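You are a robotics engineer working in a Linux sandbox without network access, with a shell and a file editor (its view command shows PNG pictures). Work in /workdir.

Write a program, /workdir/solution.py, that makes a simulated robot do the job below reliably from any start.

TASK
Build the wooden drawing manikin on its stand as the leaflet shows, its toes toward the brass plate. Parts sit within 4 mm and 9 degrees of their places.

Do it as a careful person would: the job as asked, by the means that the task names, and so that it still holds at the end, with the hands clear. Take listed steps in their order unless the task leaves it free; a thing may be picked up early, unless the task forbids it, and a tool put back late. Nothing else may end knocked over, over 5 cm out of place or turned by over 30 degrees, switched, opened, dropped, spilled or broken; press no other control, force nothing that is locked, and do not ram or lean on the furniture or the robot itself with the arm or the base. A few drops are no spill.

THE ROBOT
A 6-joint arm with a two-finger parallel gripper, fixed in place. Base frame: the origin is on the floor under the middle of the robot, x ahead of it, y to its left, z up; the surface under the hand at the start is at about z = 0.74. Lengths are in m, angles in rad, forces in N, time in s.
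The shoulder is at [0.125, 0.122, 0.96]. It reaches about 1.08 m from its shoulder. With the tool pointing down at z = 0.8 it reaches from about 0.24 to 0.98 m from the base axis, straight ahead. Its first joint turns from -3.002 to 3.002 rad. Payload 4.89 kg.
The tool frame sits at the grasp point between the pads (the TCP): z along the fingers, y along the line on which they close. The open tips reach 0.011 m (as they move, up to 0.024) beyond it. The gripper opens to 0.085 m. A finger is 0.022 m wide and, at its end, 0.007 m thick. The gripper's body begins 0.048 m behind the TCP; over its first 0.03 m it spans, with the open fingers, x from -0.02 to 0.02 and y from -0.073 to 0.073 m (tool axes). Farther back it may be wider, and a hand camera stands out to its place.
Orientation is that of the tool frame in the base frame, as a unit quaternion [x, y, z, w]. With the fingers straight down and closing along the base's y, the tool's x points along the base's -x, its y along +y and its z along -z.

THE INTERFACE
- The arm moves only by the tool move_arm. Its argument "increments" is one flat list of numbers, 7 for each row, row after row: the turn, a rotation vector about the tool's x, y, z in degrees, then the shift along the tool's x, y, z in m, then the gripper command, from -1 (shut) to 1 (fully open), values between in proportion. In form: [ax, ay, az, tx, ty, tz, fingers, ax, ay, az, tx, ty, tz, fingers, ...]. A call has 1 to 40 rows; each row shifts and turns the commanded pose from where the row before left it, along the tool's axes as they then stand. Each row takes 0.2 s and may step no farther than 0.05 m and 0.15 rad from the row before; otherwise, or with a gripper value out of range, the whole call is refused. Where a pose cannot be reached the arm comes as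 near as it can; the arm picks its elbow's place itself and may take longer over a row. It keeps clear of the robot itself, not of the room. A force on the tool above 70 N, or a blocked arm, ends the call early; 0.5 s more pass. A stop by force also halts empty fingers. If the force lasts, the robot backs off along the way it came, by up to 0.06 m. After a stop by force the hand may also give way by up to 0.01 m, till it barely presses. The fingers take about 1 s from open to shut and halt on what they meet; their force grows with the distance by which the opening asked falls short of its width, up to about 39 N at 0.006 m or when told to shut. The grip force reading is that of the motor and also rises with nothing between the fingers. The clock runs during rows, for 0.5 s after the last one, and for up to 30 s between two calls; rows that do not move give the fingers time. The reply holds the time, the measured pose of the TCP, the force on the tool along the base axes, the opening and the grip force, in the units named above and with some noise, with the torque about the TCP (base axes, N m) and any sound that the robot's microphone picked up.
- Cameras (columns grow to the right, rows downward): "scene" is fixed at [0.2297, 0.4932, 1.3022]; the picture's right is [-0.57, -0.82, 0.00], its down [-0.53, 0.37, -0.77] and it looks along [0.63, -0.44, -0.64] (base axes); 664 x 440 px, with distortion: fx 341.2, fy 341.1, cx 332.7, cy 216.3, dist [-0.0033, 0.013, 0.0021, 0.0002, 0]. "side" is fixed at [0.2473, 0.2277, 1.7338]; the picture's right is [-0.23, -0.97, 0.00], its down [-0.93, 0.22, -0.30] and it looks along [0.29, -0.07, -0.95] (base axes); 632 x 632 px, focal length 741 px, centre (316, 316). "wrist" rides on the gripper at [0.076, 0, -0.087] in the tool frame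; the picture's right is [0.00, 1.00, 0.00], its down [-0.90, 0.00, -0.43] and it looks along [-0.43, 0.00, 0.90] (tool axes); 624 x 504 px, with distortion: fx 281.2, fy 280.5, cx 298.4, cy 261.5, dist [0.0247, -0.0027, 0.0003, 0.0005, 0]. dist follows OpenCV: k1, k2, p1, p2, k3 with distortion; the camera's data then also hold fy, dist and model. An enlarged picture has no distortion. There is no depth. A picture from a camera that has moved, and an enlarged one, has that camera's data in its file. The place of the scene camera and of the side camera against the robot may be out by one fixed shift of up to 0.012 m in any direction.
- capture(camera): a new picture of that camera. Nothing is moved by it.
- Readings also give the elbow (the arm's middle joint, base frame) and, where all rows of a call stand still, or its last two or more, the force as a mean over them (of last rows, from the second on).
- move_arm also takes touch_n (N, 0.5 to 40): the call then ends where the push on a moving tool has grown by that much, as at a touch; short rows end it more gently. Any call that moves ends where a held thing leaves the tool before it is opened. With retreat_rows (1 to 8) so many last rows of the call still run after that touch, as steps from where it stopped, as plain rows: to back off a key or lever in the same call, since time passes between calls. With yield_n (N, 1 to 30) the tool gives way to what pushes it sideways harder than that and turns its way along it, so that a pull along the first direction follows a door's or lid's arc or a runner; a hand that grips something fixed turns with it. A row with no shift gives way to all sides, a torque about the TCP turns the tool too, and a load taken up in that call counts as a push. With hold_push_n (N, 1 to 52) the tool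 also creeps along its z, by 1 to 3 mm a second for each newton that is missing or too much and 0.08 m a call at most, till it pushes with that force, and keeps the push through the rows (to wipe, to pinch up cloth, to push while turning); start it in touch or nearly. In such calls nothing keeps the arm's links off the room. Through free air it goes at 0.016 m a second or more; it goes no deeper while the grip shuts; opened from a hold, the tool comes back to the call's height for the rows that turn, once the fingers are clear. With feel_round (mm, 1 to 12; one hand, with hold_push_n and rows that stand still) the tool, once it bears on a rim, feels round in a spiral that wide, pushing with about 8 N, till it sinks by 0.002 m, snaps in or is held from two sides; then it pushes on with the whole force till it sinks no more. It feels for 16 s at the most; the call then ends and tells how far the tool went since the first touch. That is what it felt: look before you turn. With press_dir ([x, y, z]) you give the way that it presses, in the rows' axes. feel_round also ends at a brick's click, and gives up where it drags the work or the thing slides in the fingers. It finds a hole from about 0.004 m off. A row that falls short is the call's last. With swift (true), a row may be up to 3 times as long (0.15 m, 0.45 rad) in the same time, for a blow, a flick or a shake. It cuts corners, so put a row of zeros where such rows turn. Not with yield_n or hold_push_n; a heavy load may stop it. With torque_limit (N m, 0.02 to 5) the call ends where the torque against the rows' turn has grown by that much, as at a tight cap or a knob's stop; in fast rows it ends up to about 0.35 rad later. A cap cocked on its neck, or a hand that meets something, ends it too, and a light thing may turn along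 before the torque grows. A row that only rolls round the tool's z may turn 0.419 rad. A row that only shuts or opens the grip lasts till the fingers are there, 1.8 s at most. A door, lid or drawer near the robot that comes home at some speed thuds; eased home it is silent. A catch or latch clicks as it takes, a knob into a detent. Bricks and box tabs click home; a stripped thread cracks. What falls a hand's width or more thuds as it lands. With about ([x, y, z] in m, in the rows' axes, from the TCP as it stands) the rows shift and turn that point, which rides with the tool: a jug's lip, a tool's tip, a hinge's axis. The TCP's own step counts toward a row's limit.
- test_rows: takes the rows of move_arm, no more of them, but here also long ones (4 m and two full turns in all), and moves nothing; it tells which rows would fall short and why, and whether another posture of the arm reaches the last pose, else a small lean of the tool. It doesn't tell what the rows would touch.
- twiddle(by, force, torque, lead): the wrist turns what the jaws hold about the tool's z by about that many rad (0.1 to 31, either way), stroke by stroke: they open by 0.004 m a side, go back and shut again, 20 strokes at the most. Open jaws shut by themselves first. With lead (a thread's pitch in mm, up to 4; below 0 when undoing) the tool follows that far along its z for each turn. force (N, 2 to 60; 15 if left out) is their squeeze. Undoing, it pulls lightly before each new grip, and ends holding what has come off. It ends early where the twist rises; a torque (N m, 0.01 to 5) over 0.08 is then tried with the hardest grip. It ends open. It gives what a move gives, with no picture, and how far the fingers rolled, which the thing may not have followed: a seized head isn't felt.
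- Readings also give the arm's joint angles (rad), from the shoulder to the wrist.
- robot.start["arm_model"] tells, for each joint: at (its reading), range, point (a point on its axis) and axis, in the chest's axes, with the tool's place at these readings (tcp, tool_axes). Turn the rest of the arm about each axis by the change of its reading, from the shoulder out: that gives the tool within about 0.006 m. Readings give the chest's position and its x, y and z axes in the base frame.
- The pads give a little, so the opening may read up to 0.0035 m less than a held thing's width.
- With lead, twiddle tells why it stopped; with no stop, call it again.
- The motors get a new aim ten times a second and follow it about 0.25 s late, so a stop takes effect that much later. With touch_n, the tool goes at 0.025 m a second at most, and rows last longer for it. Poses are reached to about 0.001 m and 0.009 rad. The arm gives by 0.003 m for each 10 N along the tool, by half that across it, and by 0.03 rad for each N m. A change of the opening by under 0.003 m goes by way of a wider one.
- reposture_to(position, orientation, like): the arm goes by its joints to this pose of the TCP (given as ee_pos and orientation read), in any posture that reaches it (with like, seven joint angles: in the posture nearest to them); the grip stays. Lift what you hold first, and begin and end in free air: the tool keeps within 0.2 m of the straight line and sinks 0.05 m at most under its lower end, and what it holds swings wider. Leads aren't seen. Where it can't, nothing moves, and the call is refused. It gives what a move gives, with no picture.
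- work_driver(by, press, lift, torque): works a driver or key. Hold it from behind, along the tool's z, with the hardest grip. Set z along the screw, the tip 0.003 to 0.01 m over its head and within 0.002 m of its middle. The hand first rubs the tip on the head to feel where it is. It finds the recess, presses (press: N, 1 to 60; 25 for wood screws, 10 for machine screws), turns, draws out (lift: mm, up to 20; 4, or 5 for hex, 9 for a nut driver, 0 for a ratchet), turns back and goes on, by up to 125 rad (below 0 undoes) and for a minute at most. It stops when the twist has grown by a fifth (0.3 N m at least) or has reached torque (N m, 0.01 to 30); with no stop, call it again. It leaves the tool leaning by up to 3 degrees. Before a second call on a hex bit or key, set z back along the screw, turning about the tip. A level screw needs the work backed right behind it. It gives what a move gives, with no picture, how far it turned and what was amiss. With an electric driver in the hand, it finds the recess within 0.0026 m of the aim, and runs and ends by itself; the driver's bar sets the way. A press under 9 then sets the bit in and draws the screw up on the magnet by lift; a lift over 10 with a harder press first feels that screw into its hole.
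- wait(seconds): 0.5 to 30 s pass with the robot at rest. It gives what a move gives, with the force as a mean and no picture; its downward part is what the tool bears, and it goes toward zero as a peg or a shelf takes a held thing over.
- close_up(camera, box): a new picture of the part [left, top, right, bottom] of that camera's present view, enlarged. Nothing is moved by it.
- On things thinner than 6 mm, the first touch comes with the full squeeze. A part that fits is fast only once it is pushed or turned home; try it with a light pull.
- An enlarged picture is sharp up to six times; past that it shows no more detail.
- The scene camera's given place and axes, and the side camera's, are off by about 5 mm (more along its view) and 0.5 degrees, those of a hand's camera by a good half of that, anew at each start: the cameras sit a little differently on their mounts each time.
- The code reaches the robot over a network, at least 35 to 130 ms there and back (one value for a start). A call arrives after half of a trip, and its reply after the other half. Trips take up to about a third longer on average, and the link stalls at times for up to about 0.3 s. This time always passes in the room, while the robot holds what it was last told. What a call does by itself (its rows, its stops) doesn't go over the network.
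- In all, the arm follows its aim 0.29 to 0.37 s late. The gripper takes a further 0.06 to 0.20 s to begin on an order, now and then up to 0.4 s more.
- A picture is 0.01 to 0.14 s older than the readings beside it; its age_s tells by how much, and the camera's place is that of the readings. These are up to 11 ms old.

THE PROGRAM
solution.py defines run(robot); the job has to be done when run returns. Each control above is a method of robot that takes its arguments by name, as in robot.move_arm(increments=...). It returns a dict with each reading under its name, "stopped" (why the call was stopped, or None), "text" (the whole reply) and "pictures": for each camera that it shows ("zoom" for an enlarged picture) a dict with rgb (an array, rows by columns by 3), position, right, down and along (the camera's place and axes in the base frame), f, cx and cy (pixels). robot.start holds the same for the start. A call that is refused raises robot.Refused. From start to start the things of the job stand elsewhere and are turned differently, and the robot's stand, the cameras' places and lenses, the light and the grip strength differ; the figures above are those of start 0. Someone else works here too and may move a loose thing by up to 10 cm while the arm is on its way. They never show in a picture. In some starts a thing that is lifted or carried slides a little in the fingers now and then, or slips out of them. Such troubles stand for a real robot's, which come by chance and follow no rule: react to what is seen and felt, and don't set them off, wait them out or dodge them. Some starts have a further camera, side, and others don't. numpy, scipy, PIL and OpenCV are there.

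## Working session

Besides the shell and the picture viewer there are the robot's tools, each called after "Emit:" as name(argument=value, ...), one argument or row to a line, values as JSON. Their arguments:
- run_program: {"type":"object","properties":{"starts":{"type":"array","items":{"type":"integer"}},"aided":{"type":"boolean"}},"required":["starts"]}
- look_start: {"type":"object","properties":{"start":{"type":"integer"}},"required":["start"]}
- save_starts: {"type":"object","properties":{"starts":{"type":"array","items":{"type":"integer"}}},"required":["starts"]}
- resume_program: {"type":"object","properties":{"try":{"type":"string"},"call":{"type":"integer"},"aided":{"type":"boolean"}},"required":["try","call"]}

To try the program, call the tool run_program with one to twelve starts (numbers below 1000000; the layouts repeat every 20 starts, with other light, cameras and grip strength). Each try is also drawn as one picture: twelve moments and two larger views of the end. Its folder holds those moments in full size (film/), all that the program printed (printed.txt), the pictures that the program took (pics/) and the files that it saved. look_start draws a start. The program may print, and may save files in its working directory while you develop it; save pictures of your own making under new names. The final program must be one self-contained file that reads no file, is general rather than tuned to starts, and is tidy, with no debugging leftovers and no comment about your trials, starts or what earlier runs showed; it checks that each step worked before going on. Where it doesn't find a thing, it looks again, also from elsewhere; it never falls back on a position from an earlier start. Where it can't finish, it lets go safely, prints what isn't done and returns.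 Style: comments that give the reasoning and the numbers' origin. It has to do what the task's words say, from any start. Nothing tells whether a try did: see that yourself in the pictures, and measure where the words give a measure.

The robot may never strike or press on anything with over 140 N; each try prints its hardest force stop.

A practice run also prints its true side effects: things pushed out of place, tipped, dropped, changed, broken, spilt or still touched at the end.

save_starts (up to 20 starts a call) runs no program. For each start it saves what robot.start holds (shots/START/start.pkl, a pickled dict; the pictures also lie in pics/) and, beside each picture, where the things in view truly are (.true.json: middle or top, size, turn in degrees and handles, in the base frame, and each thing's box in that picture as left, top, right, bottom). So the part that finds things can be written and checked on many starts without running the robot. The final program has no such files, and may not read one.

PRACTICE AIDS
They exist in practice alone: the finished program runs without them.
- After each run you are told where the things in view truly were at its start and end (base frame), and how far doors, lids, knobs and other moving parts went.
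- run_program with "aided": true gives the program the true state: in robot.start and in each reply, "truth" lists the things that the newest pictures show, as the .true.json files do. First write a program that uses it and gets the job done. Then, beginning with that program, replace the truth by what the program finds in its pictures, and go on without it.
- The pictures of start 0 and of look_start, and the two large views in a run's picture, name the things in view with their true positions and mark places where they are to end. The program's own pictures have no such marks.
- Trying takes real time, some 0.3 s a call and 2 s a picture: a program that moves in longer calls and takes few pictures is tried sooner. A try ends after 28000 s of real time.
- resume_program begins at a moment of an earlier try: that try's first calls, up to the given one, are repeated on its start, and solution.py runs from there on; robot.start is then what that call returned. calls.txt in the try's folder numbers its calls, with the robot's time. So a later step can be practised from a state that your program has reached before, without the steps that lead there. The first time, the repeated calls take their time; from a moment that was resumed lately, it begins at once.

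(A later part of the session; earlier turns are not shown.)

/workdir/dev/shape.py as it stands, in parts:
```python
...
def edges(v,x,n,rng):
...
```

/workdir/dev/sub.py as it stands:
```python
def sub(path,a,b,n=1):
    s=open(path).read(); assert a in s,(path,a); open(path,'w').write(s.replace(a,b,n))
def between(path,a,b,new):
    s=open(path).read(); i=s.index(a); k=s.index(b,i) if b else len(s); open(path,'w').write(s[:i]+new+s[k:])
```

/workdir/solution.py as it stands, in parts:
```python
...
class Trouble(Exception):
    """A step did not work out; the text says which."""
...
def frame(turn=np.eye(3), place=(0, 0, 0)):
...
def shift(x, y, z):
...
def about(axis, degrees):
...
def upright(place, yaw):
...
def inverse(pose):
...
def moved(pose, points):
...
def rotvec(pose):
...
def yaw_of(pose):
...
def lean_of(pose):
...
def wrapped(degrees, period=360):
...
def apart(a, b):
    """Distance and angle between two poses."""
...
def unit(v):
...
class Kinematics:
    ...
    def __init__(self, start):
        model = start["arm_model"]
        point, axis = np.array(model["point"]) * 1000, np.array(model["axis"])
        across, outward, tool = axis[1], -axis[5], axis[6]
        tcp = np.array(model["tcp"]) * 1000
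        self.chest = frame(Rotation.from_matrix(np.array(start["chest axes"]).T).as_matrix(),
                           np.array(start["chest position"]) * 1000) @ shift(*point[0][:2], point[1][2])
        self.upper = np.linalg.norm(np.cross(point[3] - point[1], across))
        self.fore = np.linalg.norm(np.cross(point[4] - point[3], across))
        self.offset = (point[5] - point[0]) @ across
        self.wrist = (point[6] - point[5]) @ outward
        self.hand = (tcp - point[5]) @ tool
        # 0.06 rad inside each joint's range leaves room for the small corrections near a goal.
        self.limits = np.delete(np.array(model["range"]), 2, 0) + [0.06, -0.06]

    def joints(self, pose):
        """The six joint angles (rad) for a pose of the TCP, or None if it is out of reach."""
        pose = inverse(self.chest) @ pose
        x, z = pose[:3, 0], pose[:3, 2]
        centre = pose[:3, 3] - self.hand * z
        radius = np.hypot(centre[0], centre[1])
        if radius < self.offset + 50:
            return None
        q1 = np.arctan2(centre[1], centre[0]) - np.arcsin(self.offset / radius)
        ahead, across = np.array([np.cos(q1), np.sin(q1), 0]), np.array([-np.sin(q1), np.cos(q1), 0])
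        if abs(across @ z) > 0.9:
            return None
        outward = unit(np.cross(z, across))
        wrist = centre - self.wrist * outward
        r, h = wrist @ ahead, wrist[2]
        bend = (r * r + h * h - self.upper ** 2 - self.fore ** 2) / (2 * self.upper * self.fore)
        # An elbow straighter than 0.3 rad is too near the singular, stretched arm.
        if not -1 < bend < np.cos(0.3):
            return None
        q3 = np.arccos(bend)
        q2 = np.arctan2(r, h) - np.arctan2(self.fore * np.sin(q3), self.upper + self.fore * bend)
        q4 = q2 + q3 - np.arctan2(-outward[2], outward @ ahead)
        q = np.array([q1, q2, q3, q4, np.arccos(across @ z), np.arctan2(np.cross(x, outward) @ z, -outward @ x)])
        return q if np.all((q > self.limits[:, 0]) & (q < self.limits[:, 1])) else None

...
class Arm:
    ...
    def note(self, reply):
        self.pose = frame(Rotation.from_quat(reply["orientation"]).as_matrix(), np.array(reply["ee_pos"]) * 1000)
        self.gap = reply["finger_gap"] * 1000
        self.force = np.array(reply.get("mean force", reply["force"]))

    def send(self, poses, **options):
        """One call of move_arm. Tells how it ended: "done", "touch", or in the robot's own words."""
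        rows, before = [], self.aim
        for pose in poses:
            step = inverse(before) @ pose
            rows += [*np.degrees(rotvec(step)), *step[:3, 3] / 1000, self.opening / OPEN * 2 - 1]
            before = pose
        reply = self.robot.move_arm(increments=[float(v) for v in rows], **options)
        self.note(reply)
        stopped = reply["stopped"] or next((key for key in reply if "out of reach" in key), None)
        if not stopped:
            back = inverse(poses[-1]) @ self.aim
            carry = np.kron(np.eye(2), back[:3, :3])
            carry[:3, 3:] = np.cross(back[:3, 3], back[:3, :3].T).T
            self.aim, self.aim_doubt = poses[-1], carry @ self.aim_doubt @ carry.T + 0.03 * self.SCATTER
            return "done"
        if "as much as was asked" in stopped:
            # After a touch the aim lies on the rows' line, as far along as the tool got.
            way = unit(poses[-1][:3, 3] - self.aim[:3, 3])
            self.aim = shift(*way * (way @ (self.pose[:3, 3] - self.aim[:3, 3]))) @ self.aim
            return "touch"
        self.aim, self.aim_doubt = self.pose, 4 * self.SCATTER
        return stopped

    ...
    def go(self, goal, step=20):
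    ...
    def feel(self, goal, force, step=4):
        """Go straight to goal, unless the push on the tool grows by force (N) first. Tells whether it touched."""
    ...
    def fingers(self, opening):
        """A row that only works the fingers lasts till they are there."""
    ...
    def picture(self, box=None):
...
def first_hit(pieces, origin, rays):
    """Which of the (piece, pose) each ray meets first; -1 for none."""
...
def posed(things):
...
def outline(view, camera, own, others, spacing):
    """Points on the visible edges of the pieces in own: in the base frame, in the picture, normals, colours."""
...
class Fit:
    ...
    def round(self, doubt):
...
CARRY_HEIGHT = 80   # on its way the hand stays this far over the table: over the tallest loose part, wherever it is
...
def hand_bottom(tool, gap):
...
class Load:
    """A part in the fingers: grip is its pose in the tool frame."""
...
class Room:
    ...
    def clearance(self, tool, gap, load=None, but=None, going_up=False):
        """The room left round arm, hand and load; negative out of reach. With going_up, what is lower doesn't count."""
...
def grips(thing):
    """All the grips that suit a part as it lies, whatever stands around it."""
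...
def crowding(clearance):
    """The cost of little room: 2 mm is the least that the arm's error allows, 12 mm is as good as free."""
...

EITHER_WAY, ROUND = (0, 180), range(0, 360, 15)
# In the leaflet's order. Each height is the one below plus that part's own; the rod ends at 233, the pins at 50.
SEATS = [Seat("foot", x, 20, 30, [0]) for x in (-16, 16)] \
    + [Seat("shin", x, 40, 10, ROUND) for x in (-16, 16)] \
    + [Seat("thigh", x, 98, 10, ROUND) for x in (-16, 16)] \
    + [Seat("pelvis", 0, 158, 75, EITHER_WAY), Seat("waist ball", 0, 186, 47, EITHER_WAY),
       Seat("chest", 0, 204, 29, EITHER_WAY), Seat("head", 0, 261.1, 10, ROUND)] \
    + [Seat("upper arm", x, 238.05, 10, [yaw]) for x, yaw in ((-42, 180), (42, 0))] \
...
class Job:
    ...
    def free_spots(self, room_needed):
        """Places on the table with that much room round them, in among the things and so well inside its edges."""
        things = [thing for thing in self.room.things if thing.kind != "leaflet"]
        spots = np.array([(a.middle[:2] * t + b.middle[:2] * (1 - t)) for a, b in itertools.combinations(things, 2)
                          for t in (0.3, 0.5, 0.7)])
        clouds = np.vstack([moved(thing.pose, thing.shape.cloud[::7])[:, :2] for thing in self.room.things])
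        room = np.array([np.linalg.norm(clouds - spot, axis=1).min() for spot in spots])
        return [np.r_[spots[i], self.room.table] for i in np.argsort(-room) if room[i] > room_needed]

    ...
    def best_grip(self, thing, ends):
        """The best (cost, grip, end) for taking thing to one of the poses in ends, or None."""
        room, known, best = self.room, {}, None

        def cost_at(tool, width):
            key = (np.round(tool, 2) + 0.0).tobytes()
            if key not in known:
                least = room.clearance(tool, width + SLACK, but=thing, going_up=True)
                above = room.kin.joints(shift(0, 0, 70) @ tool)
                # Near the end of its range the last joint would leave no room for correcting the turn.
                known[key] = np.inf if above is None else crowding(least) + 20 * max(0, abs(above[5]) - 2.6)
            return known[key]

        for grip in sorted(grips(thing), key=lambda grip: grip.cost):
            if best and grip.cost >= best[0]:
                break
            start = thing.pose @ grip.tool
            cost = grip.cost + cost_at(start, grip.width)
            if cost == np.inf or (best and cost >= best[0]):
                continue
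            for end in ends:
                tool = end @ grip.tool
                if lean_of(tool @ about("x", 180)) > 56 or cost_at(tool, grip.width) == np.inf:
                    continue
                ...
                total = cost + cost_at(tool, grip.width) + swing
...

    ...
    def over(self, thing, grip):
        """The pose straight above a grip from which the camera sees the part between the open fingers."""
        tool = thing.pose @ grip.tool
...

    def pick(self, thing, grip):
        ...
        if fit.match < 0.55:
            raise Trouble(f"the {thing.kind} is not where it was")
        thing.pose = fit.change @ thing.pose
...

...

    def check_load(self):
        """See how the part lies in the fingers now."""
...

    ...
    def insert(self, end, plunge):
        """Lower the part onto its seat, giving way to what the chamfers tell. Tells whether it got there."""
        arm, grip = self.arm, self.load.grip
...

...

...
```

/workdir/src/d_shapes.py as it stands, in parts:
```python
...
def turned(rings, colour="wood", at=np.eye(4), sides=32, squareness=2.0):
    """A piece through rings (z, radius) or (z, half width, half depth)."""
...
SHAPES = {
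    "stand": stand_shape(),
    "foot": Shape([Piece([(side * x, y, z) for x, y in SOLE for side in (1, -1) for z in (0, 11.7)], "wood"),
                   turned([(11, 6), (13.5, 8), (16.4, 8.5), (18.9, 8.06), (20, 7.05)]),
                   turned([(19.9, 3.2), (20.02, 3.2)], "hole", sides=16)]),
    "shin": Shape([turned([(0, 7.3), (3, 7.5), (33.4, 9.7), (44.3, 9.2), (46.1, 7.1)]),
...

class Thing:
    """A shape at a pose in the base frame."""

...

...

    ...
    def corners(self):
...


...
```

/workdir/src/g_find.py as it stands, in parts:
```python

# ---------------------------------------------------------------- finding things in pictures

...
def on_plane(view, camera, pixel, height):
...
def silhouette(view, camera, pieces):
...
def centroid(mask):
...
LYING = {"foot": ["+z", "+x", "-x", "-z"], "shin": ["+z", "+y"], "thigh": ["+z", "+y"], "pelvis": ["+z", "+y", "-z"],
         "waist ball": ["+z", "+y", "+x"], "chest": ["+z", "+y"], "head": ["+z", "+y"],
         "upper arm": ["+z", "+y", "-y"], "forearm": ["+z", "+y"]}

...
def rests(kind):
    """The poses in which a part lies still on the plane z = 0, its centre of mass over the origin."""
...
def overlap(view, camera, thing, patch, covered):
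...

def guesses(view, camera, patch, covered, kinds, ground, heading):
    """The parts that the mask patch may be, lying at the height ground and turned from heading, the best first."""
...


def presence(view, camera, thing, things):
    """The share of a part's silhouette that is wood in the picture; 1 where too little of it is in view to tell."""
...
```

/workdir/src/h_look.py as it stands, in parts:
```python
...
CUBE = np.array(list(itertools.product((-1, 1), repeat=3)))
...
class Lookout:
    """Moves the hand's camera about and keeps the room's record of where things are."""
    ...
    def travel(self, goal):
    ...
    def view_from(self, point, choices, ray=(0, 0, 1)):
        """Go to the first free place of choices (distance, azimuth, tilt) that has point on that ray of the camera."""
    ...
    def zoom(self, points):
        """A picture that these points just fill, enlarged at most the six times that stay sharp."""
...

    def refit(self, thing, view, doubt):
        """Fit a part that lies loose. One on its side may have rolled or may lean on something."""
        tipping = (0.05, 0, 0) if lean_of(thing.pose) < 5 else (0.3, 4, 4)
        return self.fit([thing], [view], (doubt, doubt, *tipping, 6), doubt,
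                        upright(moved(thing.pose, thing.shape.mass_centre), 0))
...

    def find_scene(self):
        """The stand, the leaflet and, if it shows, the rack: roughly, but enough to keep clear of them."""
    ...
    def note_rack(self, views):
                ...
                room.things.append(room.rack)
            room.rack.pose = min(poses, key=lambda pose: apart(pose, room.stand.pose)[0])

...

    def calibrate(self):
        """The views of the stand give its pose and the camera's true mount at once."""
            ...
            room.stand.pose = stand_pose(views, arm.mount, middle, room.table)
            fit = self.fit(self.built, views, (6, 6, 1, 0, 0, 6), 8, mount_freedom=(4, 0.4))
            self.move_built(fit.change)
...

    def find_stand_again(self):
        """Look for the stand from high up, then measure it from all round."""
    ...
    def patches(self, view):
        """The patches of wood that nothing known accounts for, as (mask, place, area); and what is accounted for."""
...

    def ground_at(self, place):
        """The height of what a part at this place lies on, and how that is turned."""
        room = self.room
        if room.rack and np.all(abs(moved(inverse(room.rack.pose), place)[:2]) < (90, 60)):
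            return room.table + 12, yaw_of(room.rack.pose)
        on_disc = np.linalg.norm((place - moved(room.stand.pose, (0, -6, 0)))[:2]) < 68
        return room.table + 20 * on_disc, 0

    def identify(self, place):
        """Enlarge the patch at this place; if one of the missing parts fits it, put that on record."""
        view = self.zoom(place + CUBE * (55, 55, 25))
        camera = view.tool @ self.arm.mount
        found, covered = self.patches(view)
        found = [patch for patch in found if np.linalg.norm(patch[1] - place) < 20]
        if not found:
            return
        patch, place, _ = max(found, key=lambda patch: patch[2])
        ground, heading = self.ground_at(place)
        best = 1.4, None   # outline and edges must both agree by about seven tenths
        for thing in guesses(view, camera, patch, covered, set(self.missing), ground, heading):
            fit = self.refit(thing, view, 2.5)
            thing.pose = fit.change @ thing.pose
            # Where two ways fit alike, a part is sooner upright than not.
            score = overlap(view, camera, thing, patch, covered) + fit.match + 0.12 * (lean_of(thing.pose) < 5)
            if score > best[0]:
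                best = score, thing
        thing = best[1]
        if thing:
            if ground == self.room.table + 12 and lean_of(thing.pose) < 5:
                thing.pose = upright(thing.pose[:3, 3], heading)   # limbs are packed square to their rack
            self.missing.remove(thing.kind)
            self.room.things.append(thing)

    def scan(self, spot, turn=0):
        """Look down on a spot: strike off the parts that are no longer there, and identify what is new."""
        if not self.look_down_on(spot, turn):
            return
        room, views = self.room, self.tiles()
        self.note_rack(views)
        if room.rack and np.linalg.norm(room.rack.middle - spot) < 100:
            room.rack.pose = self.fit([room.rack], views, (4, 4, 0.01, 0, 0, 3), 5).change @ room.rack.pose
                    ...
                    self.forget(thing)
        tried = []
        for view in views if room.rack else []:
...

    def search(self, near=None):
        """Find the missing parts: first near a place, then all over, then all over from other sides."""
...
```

View /workdir/pics/a.png

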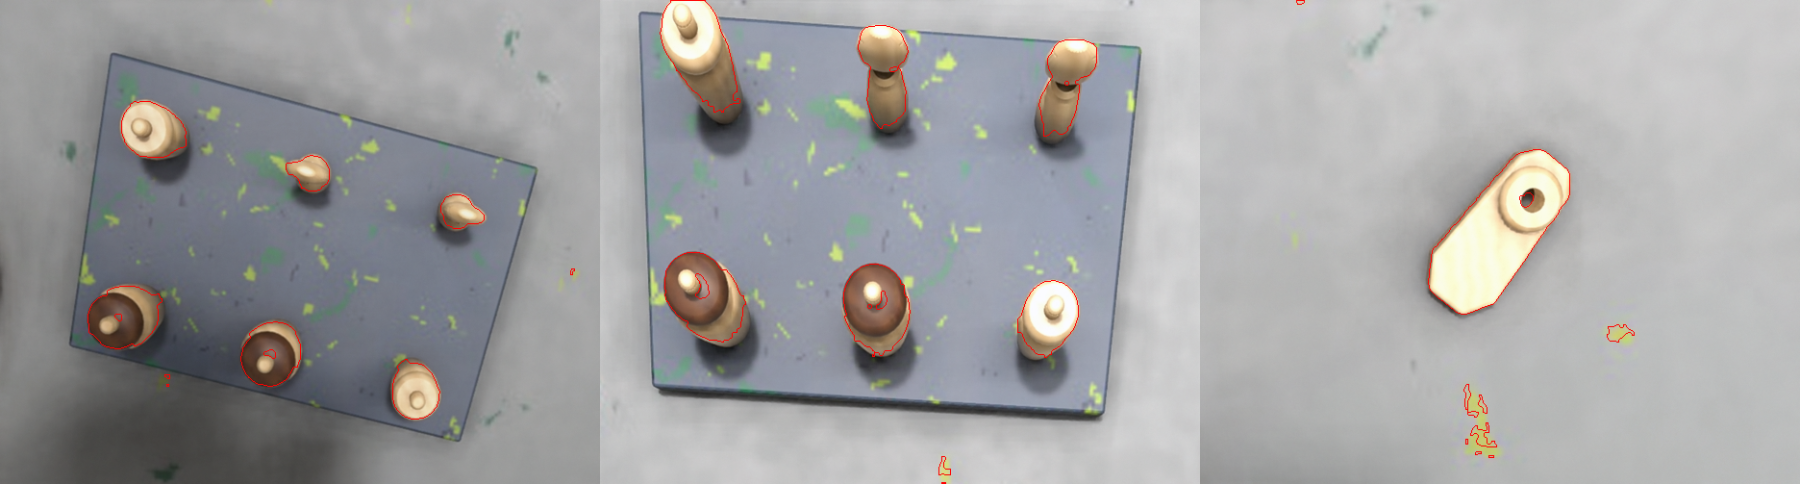

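```bash
cd /workdir; python3 - <<'E'
exec(open('dev/sub.py').read())
sub('src/d_shapes.py','''class Thing:''','''EITHER_WAY, ROUND = (0, 180), range(0, 360, 15)
# The turns about its own z after which a part looks and fits the same.
ALIKE = {"foot": [0], "shin": ROUND, "thigh": ROUND, "pelvis": EITHER_WAY, "waist ball": EITHER_WAY,
         "chest": EITHER_WAY, "head": ROUND, "upper arm": [0], "forearm": EITHER_WAY}


class Thing:''')
between('src/g_find.py','def guesses','def presence','''def guesses(view, camera, patch, covered, kinds, ground):
    """The parts that the mask patch may be, lying at the height ground."""
    middle, area, found = centroid(patch), cv2.countNonZero(patch), []
    for kind in kinds:
        for rest in rests(kind):
            height = ground + moved(rest, SHAPES[kind].mass_centre)[2]
            spot, turned_ways = on_plane(view, camera, middle, height), []
            for yaw in range(0, 360 // len(ALIKE[kind]) if lean_of(rest) < 5 else 360, 10):
                thing = Thing(kind, upright((*spot[:2], ground), yaw) @ rest)
                mask = silhouette(view, camera, posed([thing])) & ~covered
                if not 0.45 < cv2.countNonZero(mask) / area < 2.2:
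                    break
                thing.pose = shift(*spot - on_plane(view, camera, centroid(mask), height)) @ thing.pose
                turned_ways.append((overlap(view, camera, thing, patch, covered), yaw, thing))
            kept = []
            for share, yaw, thing in sorted(turned_ways, key=lambda way: -way[0]):
                if all(abs(wrapped(yaw - other)) > 25 and share > better - 0.06 for better, other, _ in kept):
                    kept.append((share, yaw, thing))
            found += kept
    best = max([0.75] + [share for share, _, _ in found])
    return [thing for share, _, thing in found if share > best - 0.15]


''')
sub('src/h_look.py','''    def refit(self, thing, view, doubt):''','''    def refit(self, thing, views, doubt):''')
sub('src/h_look.py','''self.fit([thing], [view], (doubt, doubt, *tipping, 6), doubt,''','''self.fit([thing], views, (doubt, doubt, *tipping, 6), doubt,''')
between('src/h_look.py','    def ground_at','    def scan','''    def ground_at(self, place):
        """The height of what a part at this place lies on: rack, stand or table."""
        room = self.room
        if np.all(abs(moved(inverse(room.rack.pose), place)[:2]) < (90, 60)):
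            return room.table + 12
        return room.table + 20 * (np.linalg.norm((place - moved(room.stand.pose, (0, -6, 0)))[:2]) < 68)

    def identify(self, view, place):
        """If a missing part fits the patch at this place, seen in view and then from one side, put it on record."""
        room, camera = self.room, view.tool @ self.arm.mount
        found, covered = self.patches(view)
        found = [patch for patch in found if np.linalg.norm(patch[1] - place) < 20]
        if not found:
            return
        patch, place, _ = max(found, key=lambda patch: patch[2])
        ground = self.ground_at(place)
        things = guesses(view, camera, patch, covered, sorted(set(self.missing)), ground)
        if not things:
            return
        # From above alone, a foot or a pelvis on its head looks like one that is upright, a thigh like the ball.
        place = np.r_[place[:2], ground + 20]
        views = [view] + self.side_view(place, unit(camera[:3, 3] - place))
        best, part = 2.2, None   # outline, edges and the other view must agree by about three quarters
        for thing in things:
            fit = self.refit(thing, views, 3)
            thing.pose = fit.change @ thing.pose
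            score = overlap(view, camera, thing, patch, covered) + fit.match + 0.05 * (lean_of(thing.pose) < 5) \\
                + presence(views[-1], views[-1].tool @ self.arm.mount, thing, room.things)
            if score > best:
                best, part = score, thing
        if part:
            if part.kind == "forearm" and ground == room.table + 12 and lean_of(part.pose) < 5:
                # Its hand shows its turn only roughly, but it is packed square to the rack.
                part.pose = upright(part.pose[:3, 3], yaw_of(room.rack.pose))
            self.missing.remove(part.kind)
            room.things.append(part)

    def side_view(self, place, seen_from):
        """A list of one picture of this place, slanting by 30 degrees from another side than before; or of none."""
        room, now = self.room, yaw_of(self.arm.aim @ about("x", 180))

        def awkwardness(azimuth):
            way = moved(about("z", azimuth) @ about("y", 30), (0, 0, 1))
            blocked = first_hit(posed(room.things), place + 280 * way, CUBE * 10 - 280 * way)
            in_front = sum(posed(room.things)[i][0].colour in ("steel", "wood", "paper") for i in blocked if i >= 0)
            return abs(wrapped(azimuth - now)) + 300 * (way @ seen_from > 0.92) + 50 * in_front

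        choices = [(280, azimuth, 18) for azimuth in sorted(now + np.arange(0, 360, 30), key=awkwardness)]
        return [self.zoom(place + CUBE * (50, 50, 35))] if self.view_from(place, choices, (0, -0.25, 1)) else []

''')
between('src/h_look.py','        tried = []','    def search','''        places = []
        for view in views if room.rack and self.missing else []:
            for _, place, _ in self.patches(view)[0]:
                if np.linalg.norm((place - spot)[:2]) < 330 and all(np.linalg.norm(place - p) > 15 for p in places):
                    places.append(place)
        for view, place in [(self.zoom(place + CUBE * (55, 55, 25)), place) for place in places]:
            self.identify(view, place)

''')
sub('src/h_look.py','''            room.rack.pose = min(poses, key=lambda pose: apart(pose, room.stand.pose)[0])''','''            room.rack.pose = poses[0]''')
E
cat > src/i_job.py <<'E'

# ---------------------------------------------------------------- the job

class Seat:
    """A part's place in the frame of the stand, or of the part in the seat parent.

    plunge is how far above that place the socket meets its peg, pin or rod.
    """

    def __init__(self, kind, x, z, plunge, yaw=0, parent=None):
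        self.kind, self.plunge, self.parent = kind, plunge, parent
        self.pose = upright((x, 0, z), yaw)
        self.part = None


def seats():
    """In the leaflet's order. Each height is the one below plus that part's own; the rod ends at 233, the pins at 50."""
    legs = [Seat(kind, x, z, plunge) for kind, z, plunge in (("foot", 20, 30), ("shin", 40, 10), ("thigh", 98, 10))
            for x in (-16, 16)]
    chest = Seat("chest", 0, 204, 29)
    trunk = [Seat("pelvis", 0, 158, 75), Seat("waist ball", 0, 186, 47), chest, Seat("head", 0, 261.15, 10)]
    # The chest has some play on the rod and each arm on its shoulder, so these go by what carries them.
    arms = [Seat("upper arm", x, 34.07, 10, yaw, chest) for x, yaw in ((-42, 180), (42, 0))]
    return legs + trunk + arms + [Seat("forearm", 52, 14.57, 10, 0, arm) for arm in arms]


class Lost(Trouble):
    """A part is not where it was thought to be."""

    def __init__(self, thing, text):
        super().__init__(f"the {thing.kind} {text}")
        self.thing = thing


SLACK = 9.0   # the fingers open this much wider than a part to go round it or to let it go
# A chamfer catches 1.6 mm of error. The camera is least sure along its own view, so that is tried first.
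PROBES = [(0, 0), (1.6, 0), (-1.6, 0), (0, 1.5), (0, -1.5), (3, 0), (-3, 0),
          (1.6, 1.6), (-1.6, 1.6), (1.6, -1.6), (-1.6, -1.6)]


class Job(Lookout):
    def __init__(self, robot):
        super().__init__(robot)
        self.seats = seats()

    def place_of(self, seat):
        return (seat.parent.part if seat.parent else self.room.stand).pose @ seat.pose

    def ends_of(self, seat):
        return [self.place_of(seat) @ about("z", yaw) for yaw in ALIKE[seat.kind]]

    def free_spots(self, room_needed):
        """Places on the table with that much room round them, in among the things and so well inside its edges."""
        room = self.room
        spots = [a.middle * t + b.middle * (1 - t) for a, b in itertools.combinations(room.things, 2)
                 for t in (0.2, 0.35, 0.5, 0.65, 0.8)]
        cloud = np.vstack([moved(thing.pose, thing.shape.cloud[::5])[:, :2] for thing in room.things
                           if not (self.load and thing is self.load.thing)])
        free = []
        for spot in sorted(spots, key=lambda spot: np.linalg.norm((spot - room.stand.middle)[:2])):
            if np.linalg.norm(cloud - spot[:2], axis=1).min() > room_needed \
                    and all(np.linalg.norm(other[:2] - spot[:2]) > 50 for other in free):
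                free.append(np.r_[spot[:2], room.table])
        return free

    # ------------------------------------------------------------ choosing

    def room_cost(self, tool, width, thing):
        """The cost of having the open hand at tool, round thing; infinite where it can't be."""
        above = self.room.kin.joints(shift(0, 0, 70) @ tool)
        if above is None or lean_of(tool @ about("x", 180)) > 56:
            return np.inf
        # Near the end of its range the last joint would leave no room for correcting the turn.
        return crowding(self.room.clearance(tool, width + SLACK, but=thing, going_up=True)) \
            + 20 * max(0, abs(above[5]) - 2.6)

    def best_grip(self, thing, ends):
        """The best (cost, grip, end) for taking thing to one of the poses in ends, or None."""
        joints, known, best = self.room.kin.joints, {}, None

        def cost_at(tool, width):
            key = (np.round(tool, 2) + 0.0).tobytes()
            if key not in known:
                known[key] = self.room_cost(tool, width, thing)
            return known[key]

        for grip in sorted(grips(thing), key=lambda grip: grip.cost):
            if best and grip.cost >= best[0]:
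                break
            start = thing.pose @ grip.tool
            cost = grip.cost + cost_at(start, grip.width)
            if cost == np.inf or (best and cost >= best[0]):
                continue
            for end in ends:
                total = cost + cost_at(end @ grip.tool, grip.width)
                if total < np.inf:
                    total += np.abs(joints(end @ grip.tool) - joints(start)).max()
                    if best is None or total < best[0]:
                        best = total, grip, end
        return best

    def best_end(self, ends):
        """The one of ends to which the part, as it lies in the fingers, is best taken; or None."""
        load, joints = self.load, self.room.kin.joints
        costs = [self.room_cost(end @ inverse(load.grip), load.gap, load.thing) for end in ends]
        costs = [cost + 3 * np.abs(joints(end @ inverse(load.grip)) - joints(self.arm.aim)).max()
                 if cost < np.inf else cost for cost, end in zip(costs, ends)]
        return ends[np.argmin(costs)] if min(costs, default=np.inf) < np.inf else None

    def resting_places(self, kind, rest, count=4):
        """Poses in which a part may be set down on the table."""
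        return [upright(spot, yaw) @ rest for spot in self.free_spots(SHAPES[kind].radius + 25)[:count]
                for yaw in range(0, 360, 30)]

    def halfway(self, thing, seat):
        """For a part that no grip takes to its seat: a (cost, grip, end) that sets it down where one does."""
        for rest in sorted(rests(thing.kind), key=lean_of):
            places = self.resting_places(thing.kind, rest)
            if lean_of(rest) < 5:
                last = [grip for grip in sorted(grips(Thing(thing.kind, rest)), key=lambda grip: grip.cost)[:200]
                        if self.room_cost(self.place_of(seat) @ grip.tool, grip.width, thing) < 30][:4]
                places = [place for place in places
                          if any(self.room_cost(place @ grip.tool, grip.width, thing) < 10 for grip in last)]
            plan = self.best_grip(thing, places)
            if plan:
                return plan
        return None

    # ------------------------------------------------------------ picking

    def over(self, thing, grip):
        """The pose straight above a grip from which the camera sees the part between the open fingers."""
        tool = thing.pose @ grip.tool
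        top = max(thing.corners[:, 2].max() + 15, self.room.table + CARRY_HEIGHT)
        return shift(0, 0, top - hand_bottom(tool, grip.width)) @ tool

    def pick(self, thing, grip, lift=16):
        """Take hold of a part and lift it slowly off its peg, if it stands on one."""
        arm = self.arm
        self.travel(self.over(thing, grip))
        arm.fingers(grip.width + SLACK)
        view = self.zoom(thing.corners)
        fit = self.refit(thing, [view], 3)
        thing.pose = fit.change @ thing.pose
        if fit.match < 0.55:
            raise Lost(thing, "is not where it was")
        above, tool = self.over(thing, grip), thing.pose @ grip.tool
        arm.go(above)
        blocked = arm.feel(tool, 6)
        if not blocked:
            arm.fingers(0)
        if blocked or abs(arm.gap - grip.width) > 3:
            arm.fingers(grip.width + SLACK)
            arm.go(above)
            raise Lost(thing, "was not caught between the fingers")
        # The pads centre the part between them and turn it square; along them it stays where it stood.
        x, _, z = (inverse(arm.pose) @ thing.pose @ grip.tool)[:3, 3]
        self.load = Load(thing, shift(x, 0, z) @ inverse(grip.tool), arm.gap)
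        self.check_load()
        arm.go(shift(0, 0, lift) @ arm.aim, 4)

    def check_load(self):
        """See how the part lies in the fingers, and correct the grip if it has slid."""
        arm, load = self.arm, self.load
        thing, before = load.thing, load.grip if load.seen is None else load.seen
        if arm.gap < load.gap - 8:
            raise Lost(thing, "slipped out of the fingers")
        view = self.zoom(moved(arm.pose @ before, thing.shape.middle + (thing.shape.corners - thing.shape.middle) * 1.2))
        # Between the pads it can slide two ways and swing; about its own z only a round part can turn.
        x = unit(np.cross((0, 1, 0), before[:3, 2]))
        pivot = arm.pose @ frame(np.c_[x, (0, 1, 0), np.cross(x, (0, 1, 0))], (0, 0, 10))
        spin = 8 if thing.kind == "waist ball" else 1.5
        starts = [np.eye(4)] + [step for sign in (-1, 1) for step in
                                [shift(5 * sign, 0, 0), shift(0, 0, 5 * sign), about("y", 14 * sign)]
                                + [about("z", 25 * sign)] * (spin > 5)]
        best = 0, None
        for start in starts:
            thing.pose = pivot @ start @ inverse(pivot) @ arm.pose @ before
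            fit = self.fit([thing], [view], (3, 0.3, 3, 1, 6, spin), 3, pivot)
            score = fit.match * min(1, fit.points / 60) + 0.08 * (start is starts[0])
            if score > best[0]:
                best = score, inverse(arm.pose) @ fit.change @ thing.pose
        if best[0] > 0.55:
            # One close picture is up to 1.5 mm off along its view, but by the same each time: what counts is a change.
            seen = best[1]
            distance, angle = apart(before, seen)
            if load.seen is None:
                load.grip, load.seen = seen if distance > 2.2 or angle > 3 else load.grip, seen
            elif distance > 0.9 or angle > 2:
                load.grip, load.seen = seen @ inverse(before) @ load.grip, seen
        thing.pose = arm.pose @ load.grip
        return best[0] > 0.55

    # ------------------------------------------------------------ setting down

    def let_go(self, end):
        arm, load = self.arm, self.load
        arm.fingers(load.gap + SLACK)
        self.load, load.thing.pose = None, end
        # Straight up, till the fingertips are past the part and the camera sees all of it.
        arm.go(shift(0, 0, max(35, load.thing.corners[:, 2].max() + 6 - hand_bottom(arm.aim, arm.gap))) @ arm.aim, 9)

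    def set_down(self, end):
        """Put the part on the table, in the pose end."""
        arm, thing = self.arm, self.load.thing
        self.travel(shift(0, 0, 25) @ end @ inverse(self.load.grip))
        self.check_load()
        tool = end @ inverse(self.load.grip)
        arm.go(shift(0, 0, 20) @ tool)
        arm.feel(shift(0, 0, -4) @ tool, 3, 2)
        self.let_go(shift(*(arm.pose[:3, 3] - tool[:3, 3]) * (1, 1, 0)) @ end)
        fit = self.refit(thing, [self.zoom(thing.corners)], 3)
        thing.pose = fit.change @ thing.pose
        if fit.match < 0.55:
            raise Lost(thing, "did not stay where it was set down")

    def put_aside(self):
        """Put the part on the table in the most upright way that its grip allows."""
        kind = self.load.thing.kind
        for rest in sorted(rests(kind), key=lean_of):
            end = self.best_end(self.resting_places(kind, rest, 6))
            if end is not None:
                return self.set_down(end)
        arm, thing = self.arm, self.load.thing
        lift = self.room.table - thing.corners[:, 2].min()
        spot = self.free_spots(30)[0]
        self.set_down(shift(*(spot - thing.middle)[:2], lift) @ thing.pose)

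    # ------------------------------------------------------------ fitting a part

    def stand_has_moved(self):
        fit = self.fit(self.built, [self.arm.picture()], (3, 3, 0.05, 0, 0, 2), 3)
        distance, angle = apart(self.room.stand.pose, fit.change @ self.room.stand.pose)
        return fit.points > 40 and (fit.match < 0.4 or distance > 2.5 or angle > 2)

    def insert(self, end, plunge, probes):
        """Lower the part onto its seat, giving way to what the chamfers tell. Tells whether it got there."""
        arm, grip = self.arm, self.load.grip
        entry = shift(0, 0, plunge + 2.5) @ end @ inverse(grip)
        along, across = unit(entry[:3, 0] * [1, 1, 0]), unit(entry[:3, 1] * [1, 1, 0])

        def height():
            return (arm.pose @ grip)[2, 3] - end[2, 3]

        for a, b in probes:
            arm.feel(shift(*along * a + across * b) @ entry, 6)
            push = 3.5
            for _ in range(10):
                arm.feel(shift(0, 0, end[2, 3] - (arm.aim @ grip)[2, 3] - 3) @ arm.aim, push, 2)
                if height() < 1.5:
                    return True
                arm.rest()
                sideways = arm.force * [1, 1, 0]
                if np.linalg.norm(sideways) > 0.7 + 0.15 * abs(arm.force[2]):
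                    # The arm gives 0.15 mm for each newton; a little more gets it off the chamfer.
                    arm.send([shift(*unit(sideways) * min(0.35 + 0.15 * np.linalg.norm(sideways), 1)) @ arm.aim])
                elif push < 7:
                    push = 7
                else:
                    break
            if height() < 3.5:   # so far on, it drops home when let go
                return True
            arm.go(shift(0, 0, entry[2, 3] - arm.aim[2, 3]) @ arm.aim, 4)
        return False

    def hover(self, seat, end):
        """The pose over a seat for the last look; a leg passes the rod by under 2 mm, so it keeps 8 mm farther off."""
        out = (end[:3, 3] - self.room.stand.pose[:3, 3]) * (1, 1, 0)
        return shift(*out / 2 * (seat.parent is None) + (0, 0, seat.plunge + 15)) @ end @ inverse(self.load.grip)

    def place(self, seat):
        """Take the part in the fingers to its seat, and let go of it there."""
        arm, thing = self.arm, self.load.thing
        for probes in (PROBES[:3], PROBES):
            for _ in range(3):
                end = self.best_end(self.ends_of(seat))
                if end is None:
                    raise Trouble(f"the {thing.kind} has slid too far in the fingers")
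                goal = self.hover(seat, end)
                if apart(arm.aim, goal)[0] < 30 and apart(arm.aim, goal)[1] < 10:
                    arm.go(goal, 6)
                else:
                    self.travel(goal)
                if not self.check_load():
                    raise Trouble(f"it is not clear how the {thing.kind} lies in the fingers")
                if self.stand_has_moved():
                    self.find_stand_again()
                elif apart(self.hover(seat, end), goal)[0] < 3:
                    break
            if self.insert(end, seat.plunge, probes):
                self.let_go(end)
                return
        raise Trouble(f"the {thing.kind} does not go on")

    def check_seat(self, seat, thing):
        """See that the part just let go is home, and how it and what carries it are turned."""
        view = self.zoom(thing.corners)
        if seat.parent:
            self.note_turn(seat.parent, self.arm.picture())
            thing.pose = min(self.ends_of(seat), key=lambda end: apart(end, thing.pose)[1])
        fit = self.fit([thing], [view], (0.5, 0.5, 2, 1, 1, 3), 3, thing.pose)
        found = fit.change @ thing.pose
        if fit.match < 0.5:
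            raise Lost(thing, "did not stay on")
        if apart(found, thing.pose)[0] > 2.5 or lean_of(found) > 5:
            thing.pose = found
            raise Trouble(f"the {thing.kind} is not home")
        seat.part = thing
        self.built.append(thing)
        if seat.kind in ("chest", "upper arm"):
            self.note_turn(seat, view)

    def note_turn(self, seat, view):
        """Measure how a part is turned on its rod or tenon; what it carries turns with it."""
        riders = [other.part for other in self.seats if other.part and
                  seat in (other, other.parent, other.parent and other.parent.parent)]
        pose = seat.part.pose
        fit = self.fit(riders, [view], (0.5, 0.5, 0.2, 0.3, 0.3, 2.5), 2.5, pose)
        if fit.match > 0.5:
            change = pose @ about("z", yaw_of(inverse(pose) @ fit.change @ pose)) @ inverse(pose)
            for thing in riders:
                thing.pose = change @ thing.pose

    # ------------------------------------------------------------ the whole of it

    def step(self, seat):
        """Get one part onto the seat, or at least to where it can be taken there."""
        parts = [thing for thing in self.loose if thing.kind == seat.kind]
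        plans = [(plan, thing) for thing in parts if (plan := self.best_grip(thing, self.ends_of(seat)))]
        direct = bool(plans)
        plans = plans or [(plan, thing) for thing in parts if (plan := self.halfway(thing, seat))]
        if not plans:
            raise Trouble(f"there is no way to grip the {seat.kind}")
        (_, grip, end), thing = min(plans, key=lambda plan: plan[0][0])
        self.pick(thing, grip)
        if direct:
            self.place(seat)
            self.check_seat(seat, thing)
        else:
            self.set_down(end)

    def build(self):
        self.find_scene()
        self.calibrate()
        self.search()
        for seat in self.seats:
            while not seat.part:
                self.step(seat)
E
cat > dev/dbg.py <<'E'
import pickle,time,sys,traceback
np.set_printoptions(precision=2,suppress=True,linewidth=200)
LOG=open('log.txt','w',buffering=1); T0=time.time(); NP=[0]; NC=[0]; TRUE={}; LASTV=[None]; RECN=[0,None]
def log(*a): print(f'[{time.time()-T0:.0f} #{NC[0]}]',*a,file=LOG)
def rec(d):
    if RECN[1] is None or RECN[1].tell()>3e7: RECN[0]+=1; RECN[1]=open(f'fits{RECN[0]}.pkl','wb')
    pickle.dump(d,RECN[1]); RECN[1].flush()
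def overlay(view,mount,things,others=(),scale=1):
    im=view.rgb[...,::-1].copy()
    at=outline(view,view.tool@mount,posed(things),posed(others),4)[1]
    for u in at: cv2.circle(im,(int(round(u[0])),int(round(u[1]))),1,(255,0,0),-1)
    return im
def save(name,im):
    NP[0]+=1; cv2.imwrite(f'ov_{NP[0]:03d}_{name.replace(" ","_")}.jpg',im,[1,80])
def d6(T): return np.r_[T[:3,3],np.degrees(rotvec(T))]
def packv(v): return dict(rgb=cv2.imencode('.jpg',v.rgb,[1,97,cv2.IMWRITE_JPEG_SAMPLING_FACTOR,cv2.IMWRITE_JPEG_SAMPLING_FACTOR_444])[1],f=v.f,cx=v.centre[0]+.5,cy=v.centre[1]+.5,tool=v.tool,gap=v.gap)
_fit=Lookout.fit; PEND=[]
def flush():
    if not PEND: return
    P=PEND[:]; PEND.clear(); self,who,f,th,oth,views,freedom,doubt,k,mount=max(P,key=lambda p:p[2].match*min(1,p[2].points/60))
    now=[Thing(a,f.change@b) for a,b in th]; others=[Thing(*o) for o in oth]
    save(who+'_'+th[0][0],overlay(views[-1 if who=='identify' else 0],f.mount,now,others))
    log(f'fit{NP[0]}',who,th[0][0],d6(inverse(f.pivot)@f.change@f.pivot),'match %.2f'%f.match,f.points,*([d6(inverse(mount)@f.mount)] if k.get('mount_freedom') else []),*(['of',np.array([p[2].match for p in P])[:12]] if len(P)>1 else []))
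    rec(dict(n=NP[0],who=who,things=P[0][3] if who=='check_load' else th,others=oth,views=[packv(v) for v in views],mount=mount,pivot=f.pivot,freedom=freedom,doubt=doubt,k=k))
def fit_dbg(self,things,views,freedom,doubt,pivot=None,**k):
    fr=sys._getframe(1); fr=fr.f_back if fr.f_code.co_name=='refit' else fr; who=fr.f_code.co_name
    if PEND and (PEND[0][5][0] is not views[0] or PEND[0][1]!=who): flush()
    f=_fit(self,things,views,freedom,doubt,pivot,**k)
    PEND.append((self,who,f,[(t.kind,t.pose) for t in things],[(t.kind,t.pose) for t in self.room.things if t not in things],views,freedom,doubt,k,self.arm.mount))
    if who not in('identify','check_load'): flush()
    return f
Lookout.fit=fit_dbg
KNOWN={'stopped','text','time_s','ee_pos','orientation','force','ft_torque','finger_gap','finger_force','joint angles','elbow','chest position','chest axes','pictures','truth','mean force',"joints allow a turn about the tool's z of"}
class Spy:
    def __init__(s,r): s.r=r; s.start=r.start; s.Refused=r.Refused; s.job=None; s.end=None
    def __getattr__(s,n):
        def call(**k):
            flush(); r=getattr(s.r,n)(**k); NC[0]+=1; s.last=r
            if r.get('truth'): s.truth=r['truth']
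            odd={a[:60]:str(b)[:80] for a,b in r.items() if a not in KNOWN and not a.startswith('stopped in row')}
            if 'ee_pos' in r:
                who=sys._getframe(1); names=[]
                while who and len(names)<5: names.append(who.f_code.co_name); who=who.f_back
                j=s.job; P=frame(Rotation.from_quat(r['orientation']).as_matrix(),np.array(r['ee_pos'])*1000)
                stop=r['stopped'] and ('TOUCH' if 'as much as' in r['stopped'] else 'STOP '+r['stopped'][:200])
                if 'insert' in names and s.end is not None and j.load:
                    Rz=s.job.room.stand.pose[:3,:3]
                    log('      ',names[1],Rz.T@((P@j.load.grip)[:3,3]-s.end[:3,3]),'F',Rz.T@r.get('mean force',r['force']),stop or '',odd or '')
                elif stop or odd or names[1]=='fingers': log('      ' if not(stop or odd) else '  !',*names[1:4],'gap',round(r['finger_gap']*1000,1),'F',r['force'],'z',r['ee_pos'][2],stop or '',odd or '')
            return r
        return call
_init=Lookout.__init__
def init_dbg(self,robot):
    spy=Spy(robot); _init(self,spy); spy.job=self
Lookout.__init__=init_dbg
def wrap(cls,name,before=None,after=None):
    f=getattr(cls,name)
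    def g(self,*a,**k):
        if before: before(self,*a,**k)
        try: r=f(self,*a,**k)
        except Trouble as e:
            flush()
            if not getattr(e,'logged',0): log('TROUBLE in',name,':',e); e.logged=1
            raise
        flush()
        if after: after(self,r,*a,**k)
        return r
    g.__code__=g.__code__.replace(co_name='_'); setattr(cls,name,g)
def state(self): return dict(things=[(t.kind,t.pose) for t in self.room.things],mount=self.arm.mount,cast=self.arm.cast,table=self.room.table,seats=[self.room.things.index(s.part) if s.part else None for s in self.seats],missing=self.missing,call=NC[0])
STATES=[]
def b_step(s,seat):
    STATES.append(state(s)); pickle.dump(STATES,open('states.pkl','wb')); log('=====',seat.kind)
def b_ins(s,end,*a): s.arm.robot.end=end; s.n0=NC[0]
wrap(Job,'insert',b_ins,lambda s,r,end,*a:log('insert ->',r,'calls',NC[0]-s.n0,s.room.stand.pose[:3,:3].T@((s.arm.pose@s.load.grip)[:3,3]-end[:3,3])))
wrap(Job,'step',b_step)
wrap(Job,'pick',lambda s,t,g,*a:log('pick',t.kind,np.round(t.middle),'lean',round(lean_of(t.pose)),'grip cost',round(g.cost),'w',g.width,'pitch',round(lean_of(g.tool@about('x',180))),'site in tool',moved(inverse(g.tool),t.shape.mass_centre)))
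def b_cl(s): s.g0=s.load.grip
def a_cl(s,r):
    if not r or s.load.grip is not s.g0: log('GRIP CHANGED' if r else 'GRIP UNCLEAR',d6(inverse(s.g0)@s.load.grip),'gap',round(s.arm.gap,1))
wrap(Job,'check_load',b_cl,a_cl)
def b_id(s,*a): s.n1=len(s.room.things)
wrap(Lookout,'identify',b_id,lambda s,r,v,p:log('identify',np.round(p[:2]),'->',*((s.room.things[-1].kind,np.round(s.room.things[-1].middle,1),round(yaw_of(s.room.things[-1].pose)),'lean',round(lean_of(s.room.things[-1].pose))) if len(s.room.things)>s.n1 else ['none'])))
wrap(Lookout,'scan',lambda s,spot,turn=0:log('scan',np.round(spot[:2]),turn,'missing',len(s.missing)))
wrap(Lookout,'forget',lambda s,t:log('FORGET',t.kind,np.round(t.middle)))
wrap(Lookout,'find_scene',None,lambda s,r:log('scene stand',s.room.stand.middle,round(yaw_of(s.room.stand.pose)),'leaflet',moved(s.room.leaflet.pose,(0,97,0))[:2],round(yaw_of(s.room.leaflet.pose)),'rack',s.room.rack and s.room.rack.middle,'cast',s.arm.cast))
wrap(Lookout,'calibrate',None,lambda s,r:log('stand',s.room.stand.middle,round(yaw_of(s.room.stand.pose),1),'table',round(s.room.table,2)))
wrap(Job,'set_down',lambda s,e:log('SET DOWN',np.round(e[:3,3]),round(lean_of(e))))
wrap(Lookout,'find_stand_again',lambda s:log('FIND STAND AGAIN'))
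E
cat > dev/exp1.py <<'E'
def run(robot):
    try: Job(robot).build()
    except Trouble as e: print('trouble',e)
E
sed -i 's#    out={}; f=open(d+./fits.pkl.,.rb.)#    import io; out={}; f=io.BytesIO(b"".join(open(p,"rb").read() for p in sorted(glob.glob(d+"/fits*.pkl"))))#' dev/env.py
cat src/[a-y]_*.py dev/dbg.py dev/exp1.py > solution.py; python3 -m pyflakes solution.py 2>&1 | head; python3 -c "import ast;ast.parse(open('solution.py').read())"
```

```text
python3.13: No module named pyflakes
```

Emit:
run_program(
  starts=[0,4,13],
)

```text
start 0: the program ran to its end; ended at 519 s after 293 calls; force stops 0; side effects: mk thigh1 is still touched; picture: runs/012_start0/film.png
truly, at the start (base frame, m): manikin stand middle [0.497, 0.17, 0.856], turned -88.0 degrees; manikin foot middle [0.431, 0.043, 0.75], turned 51.0 degrees; manikin foot middle [0.324, 0.052, 0.75], turned 56.0 degrees; manikin shin middle [0.551, 0.36, 0.786], turned -106.0 degrees; manikin shin middle [0.651, 0.457, 0.786], turned -106.0 degrees; manikin thigh middle [0.635, 0.399, 0.787], turned -106.0 degrees; manikin thigh middle [0.618, 0.341, 0.787], turned -106.0 degrees; manikin pelvis middle [0.523, -0.206, 0.754], turned -27.0 degrees; manikin waist ball middle [0.625, -0.061, 0.749], turned 112.0 degrees; manikin chest middle [0.616, 0.099, 0.773], turned -75.0 degrees; manikin head middle [0.551, -0.002, 0.76], turned 165.0 degrees; manikin upper arm middle [0.49, -0.069, 0.752], turned -86.0 degrees; manikin forearm middle [0.584, 0.476, 0.784], turned -106.0 degrees; manikin upper arm middle [0.35, -0.089, 0.752], turned -107.0 degrees; manikin forearm middle [0.568, 0.418, 0.784], turned -106.0 degrees; leaflet middle [0.789, -0.051, 0.873], turned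 -93.0 degrees
truly, at the end (base frame, m): manikin stand middle [0.47, 0.13, 0.856], turned -92.0 degrees; manikin foot middle [0.465, 0.147, 0.77], turned -92.0 degrees; manikin foot middle [0.464, 0.115, 0.77], turned -93.0 degrees; manikin shin middle [0.476, 0.114, 0.814], turned -154.0 degrees; manikin shin middle [0.477, 0.146, 0.814], turned -151.0 degrees; manikin thigh middle [0.477, 0.146, 0.873], turned -151.0 degrees; manikin thigh middle [0.618, 0.342, 0.803], turned -106.0 degrees; manikin pelvis middle [0.523, -0.206, 0.754], turned -27.0 degrees; manikin waist ball middle [0.625, -0.061, 0.749], turned 112.0 degrees; manikin chest middle [0.616, 0.099, 0.773], turned -75.0 degrees; manikin head middle [0.551, -0.002, 0.76], turned 165.0 degrees; manikin upper arm middle [0.49, -0.069, 0.752], turned -86.0 degrees; manikin forearm middle [0.584, 0.476, 0.784], turned -106.0 degrees; manikin upper arm middle [0.35, -0.089, 0.752], turned -107.0 degrees; manikin forearm middle [0.568, 0.419, 0.784], turned -106.0 degrees; peg board middle [0.602, 0.409, 0.749], turned -106.0 degrees
trouble the thigh has slid too far in the fingers

start 4: the program ran to its end; ended at 106 s after 76 calls; force stops 0; side effects: none; picture: runs/012_start4/film.png
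truly, at the start (base frame, m): manikin stand middle [0.505, 0.093, 0.856], turned 9.0 degrees; manikin foot middle [0.377, 0.167, 0.75], turned -73.0 degrees; manikin foot middle [0.585, 0.381, 0.75], turned 47.0 degrees; manikin shin middle [0.384, 0.265, 0.786], turned -99.0 degrees; manikin shin middle [0.471, 0.373, 0.786], turned -99.0 degrees; manikin thigh middle [0.462, 0.314, 0.787], turned -99.0 degrees; manikin thigh middle [0.453, 0.254, 0.787], turned -99.0 degrees; manikin pelvis middle [0.324, -0.134, 0.754], turned 129.0 degrees; manikin waist ball middle [0.621, 0.048, 0.749], turned 103.0 degrees; manikin chest middle [0.34, 0.026, 0.773], turned -73.0 degrees; manikin head middle [0.583, -0.099, 0.76], turned -25.0 degrees; manikin upper arm middle [0.513, -0.164, 0.752], turned -125.0 degrees; manikin forearm middle [0.402, 0.384, 0.784], turned -99.0 degrees; manikin upper arm middle [0.411, -0.081, 0.752], turned -90.0 degrees; manikin forearm middle [0.393, 0.324, 0.784], turned -99.0 degrees; peg board middle [0.428, 0.319, 0.749], turned -99.0 degrees
truly, at the end (base frame, m): manikin stand middle [0.505, 0.093, 0.856], turned 9.0 degrees; manikin foot middle [0.377, 0.167, 0.75], turned -73.0 degrees; manikin foot middle [0.585, 0.381, 0.75], turned 47.0 degrees; manikin shin middle [0.384, 0.265, 0.786], turned -99.0 degrees; manikin shin middle [0.471, 0.373, 0.786], turned -99.0 degrees; manikin thigh middle [0.462, 0.314, 0.787], turned -99.0 degrees; manikin thigh middle [0.453, 0.254, 0.787], turned -99.0 degrees; manikin pelvis middle [0.324, -0.134, 0.754], turned 129.0 degrees; manikin waist ball middle [0.621, 0.048, 0.749], turned 103.0 degrees; manikin chest middle [0.34, 0.026, 0.773], turned -73.0 degrees; manikin head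 middle [0.583, -0.099, 0.76], turned -25.0 degrees; manikin upper arm middle [0.513, -0.164, 0.752], turned -125.0 degrees; manikin forearm middle [0.402, 0.384, 0.784], turned -99.0 degrees; manikin upper arm middle [0.411, -0.081, 0.752], turned -90.0 degrees; manikin forearm middle [0.393, 0.324, 0.784], turned -99.0 degrees
trouble there is no clear way

start 13: the program ran to its end; ended at 685 s after 360 calls; force stops 0; side effects: mk forearm0 is still touched; picture: runs/012_start13/film.png
truly, at the start (base frame, m): manikin stand middle [0.471, -0.451, 0.856], turned 58.0 degrees; manikin foot middle [0.485, -0.204, 0.75], turned -132.0 degrees; manikin foot middle [0.241, -0.312, 0.75], turned 16.0 degrees; manikin shin middle [0.647, -0.29, 0.786], turned -122.0 degrees; manikin shin middle [0.771, -0.226, 0.786], turned -122.0 degrees; manikin thigh middle [0.739, -0.276, 0.787], turned -122.0 degrees; manikin thigh middle [0.707, -0.327, 0.787], turned -122.0 degrees; manikin pelvis middle [0.302, -0.562, 0.754], turned 34.0 degrees; manikin waist ball middle [0.423, -0.252, 0.749], turned 52.0 degrees; manikin chest middle [0.617, -0.528, 0.773], turned -47.0 degrees; manikin head middle [0.344, -0.671, 0.76], turned -136.0 degrees; manikin upper arm middle [0.365, -0.308, 0.752], turned -166.0 degrees; manikin forearm middle [0.711, -0.188, 0.784], turned -122.0 degrees; manikin upper arm middle [0.175, -0.45, 0.752], turned -139.0 degrees; manikin forearm middle [0.679, -0.239, 0.784], turned -122.0 degrees
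truly, at the end (base frame, m): manikin stand middle [0.471, -0.451, 0.856], turned 58.0 degrees; manikin foot middle [0.485, -0.44, 0.77], turned 58.0 degrees; manikin foot middle [0.467, -0.467, 0.77], turned 58.0 degrees; manikin shin middle [0.458, -0.461, 0.814], turned -102.0 degrees; manikin shin middle [0.475, -0.434, 0.814], turned -109.0 degrees; manikin thigh middle [0.475, -0.434, 0.873], turned -99.0 degrees; manikin thigh middle [0.458, -0.461, 0.873], turned -148.0 degrees; manikin pelvis middle [0.466, -0.448, 0.912], turned 57.0 degrees; manikin waist ball middle [0.466, -0.447, 0.935], turned 57.0 degrees; manikin chest middle [0.466, -0.448, 0.977], turned -122.0 degrees; manikin head middle [0.466, -0.448, 1.02], turned -105.0 degrees; manikin upper arm middle [0.502, -0.391, 0.989], turned 58.0 degrees; manikin forearm middle [0.419, -0.527, 1.051], turned -121.0 degrees; manikin upper arm middle [0.431, -0.505, 0.989], turned -122.0 degrees; manikin forearm middle [0.679, -0.238, 0.784], turned -122.0 degrees; leaflet middle [0.515, -0.781, 0.873], turned -135.0 degrees
trouble it is not clear how the forearm lies in the fingers
```

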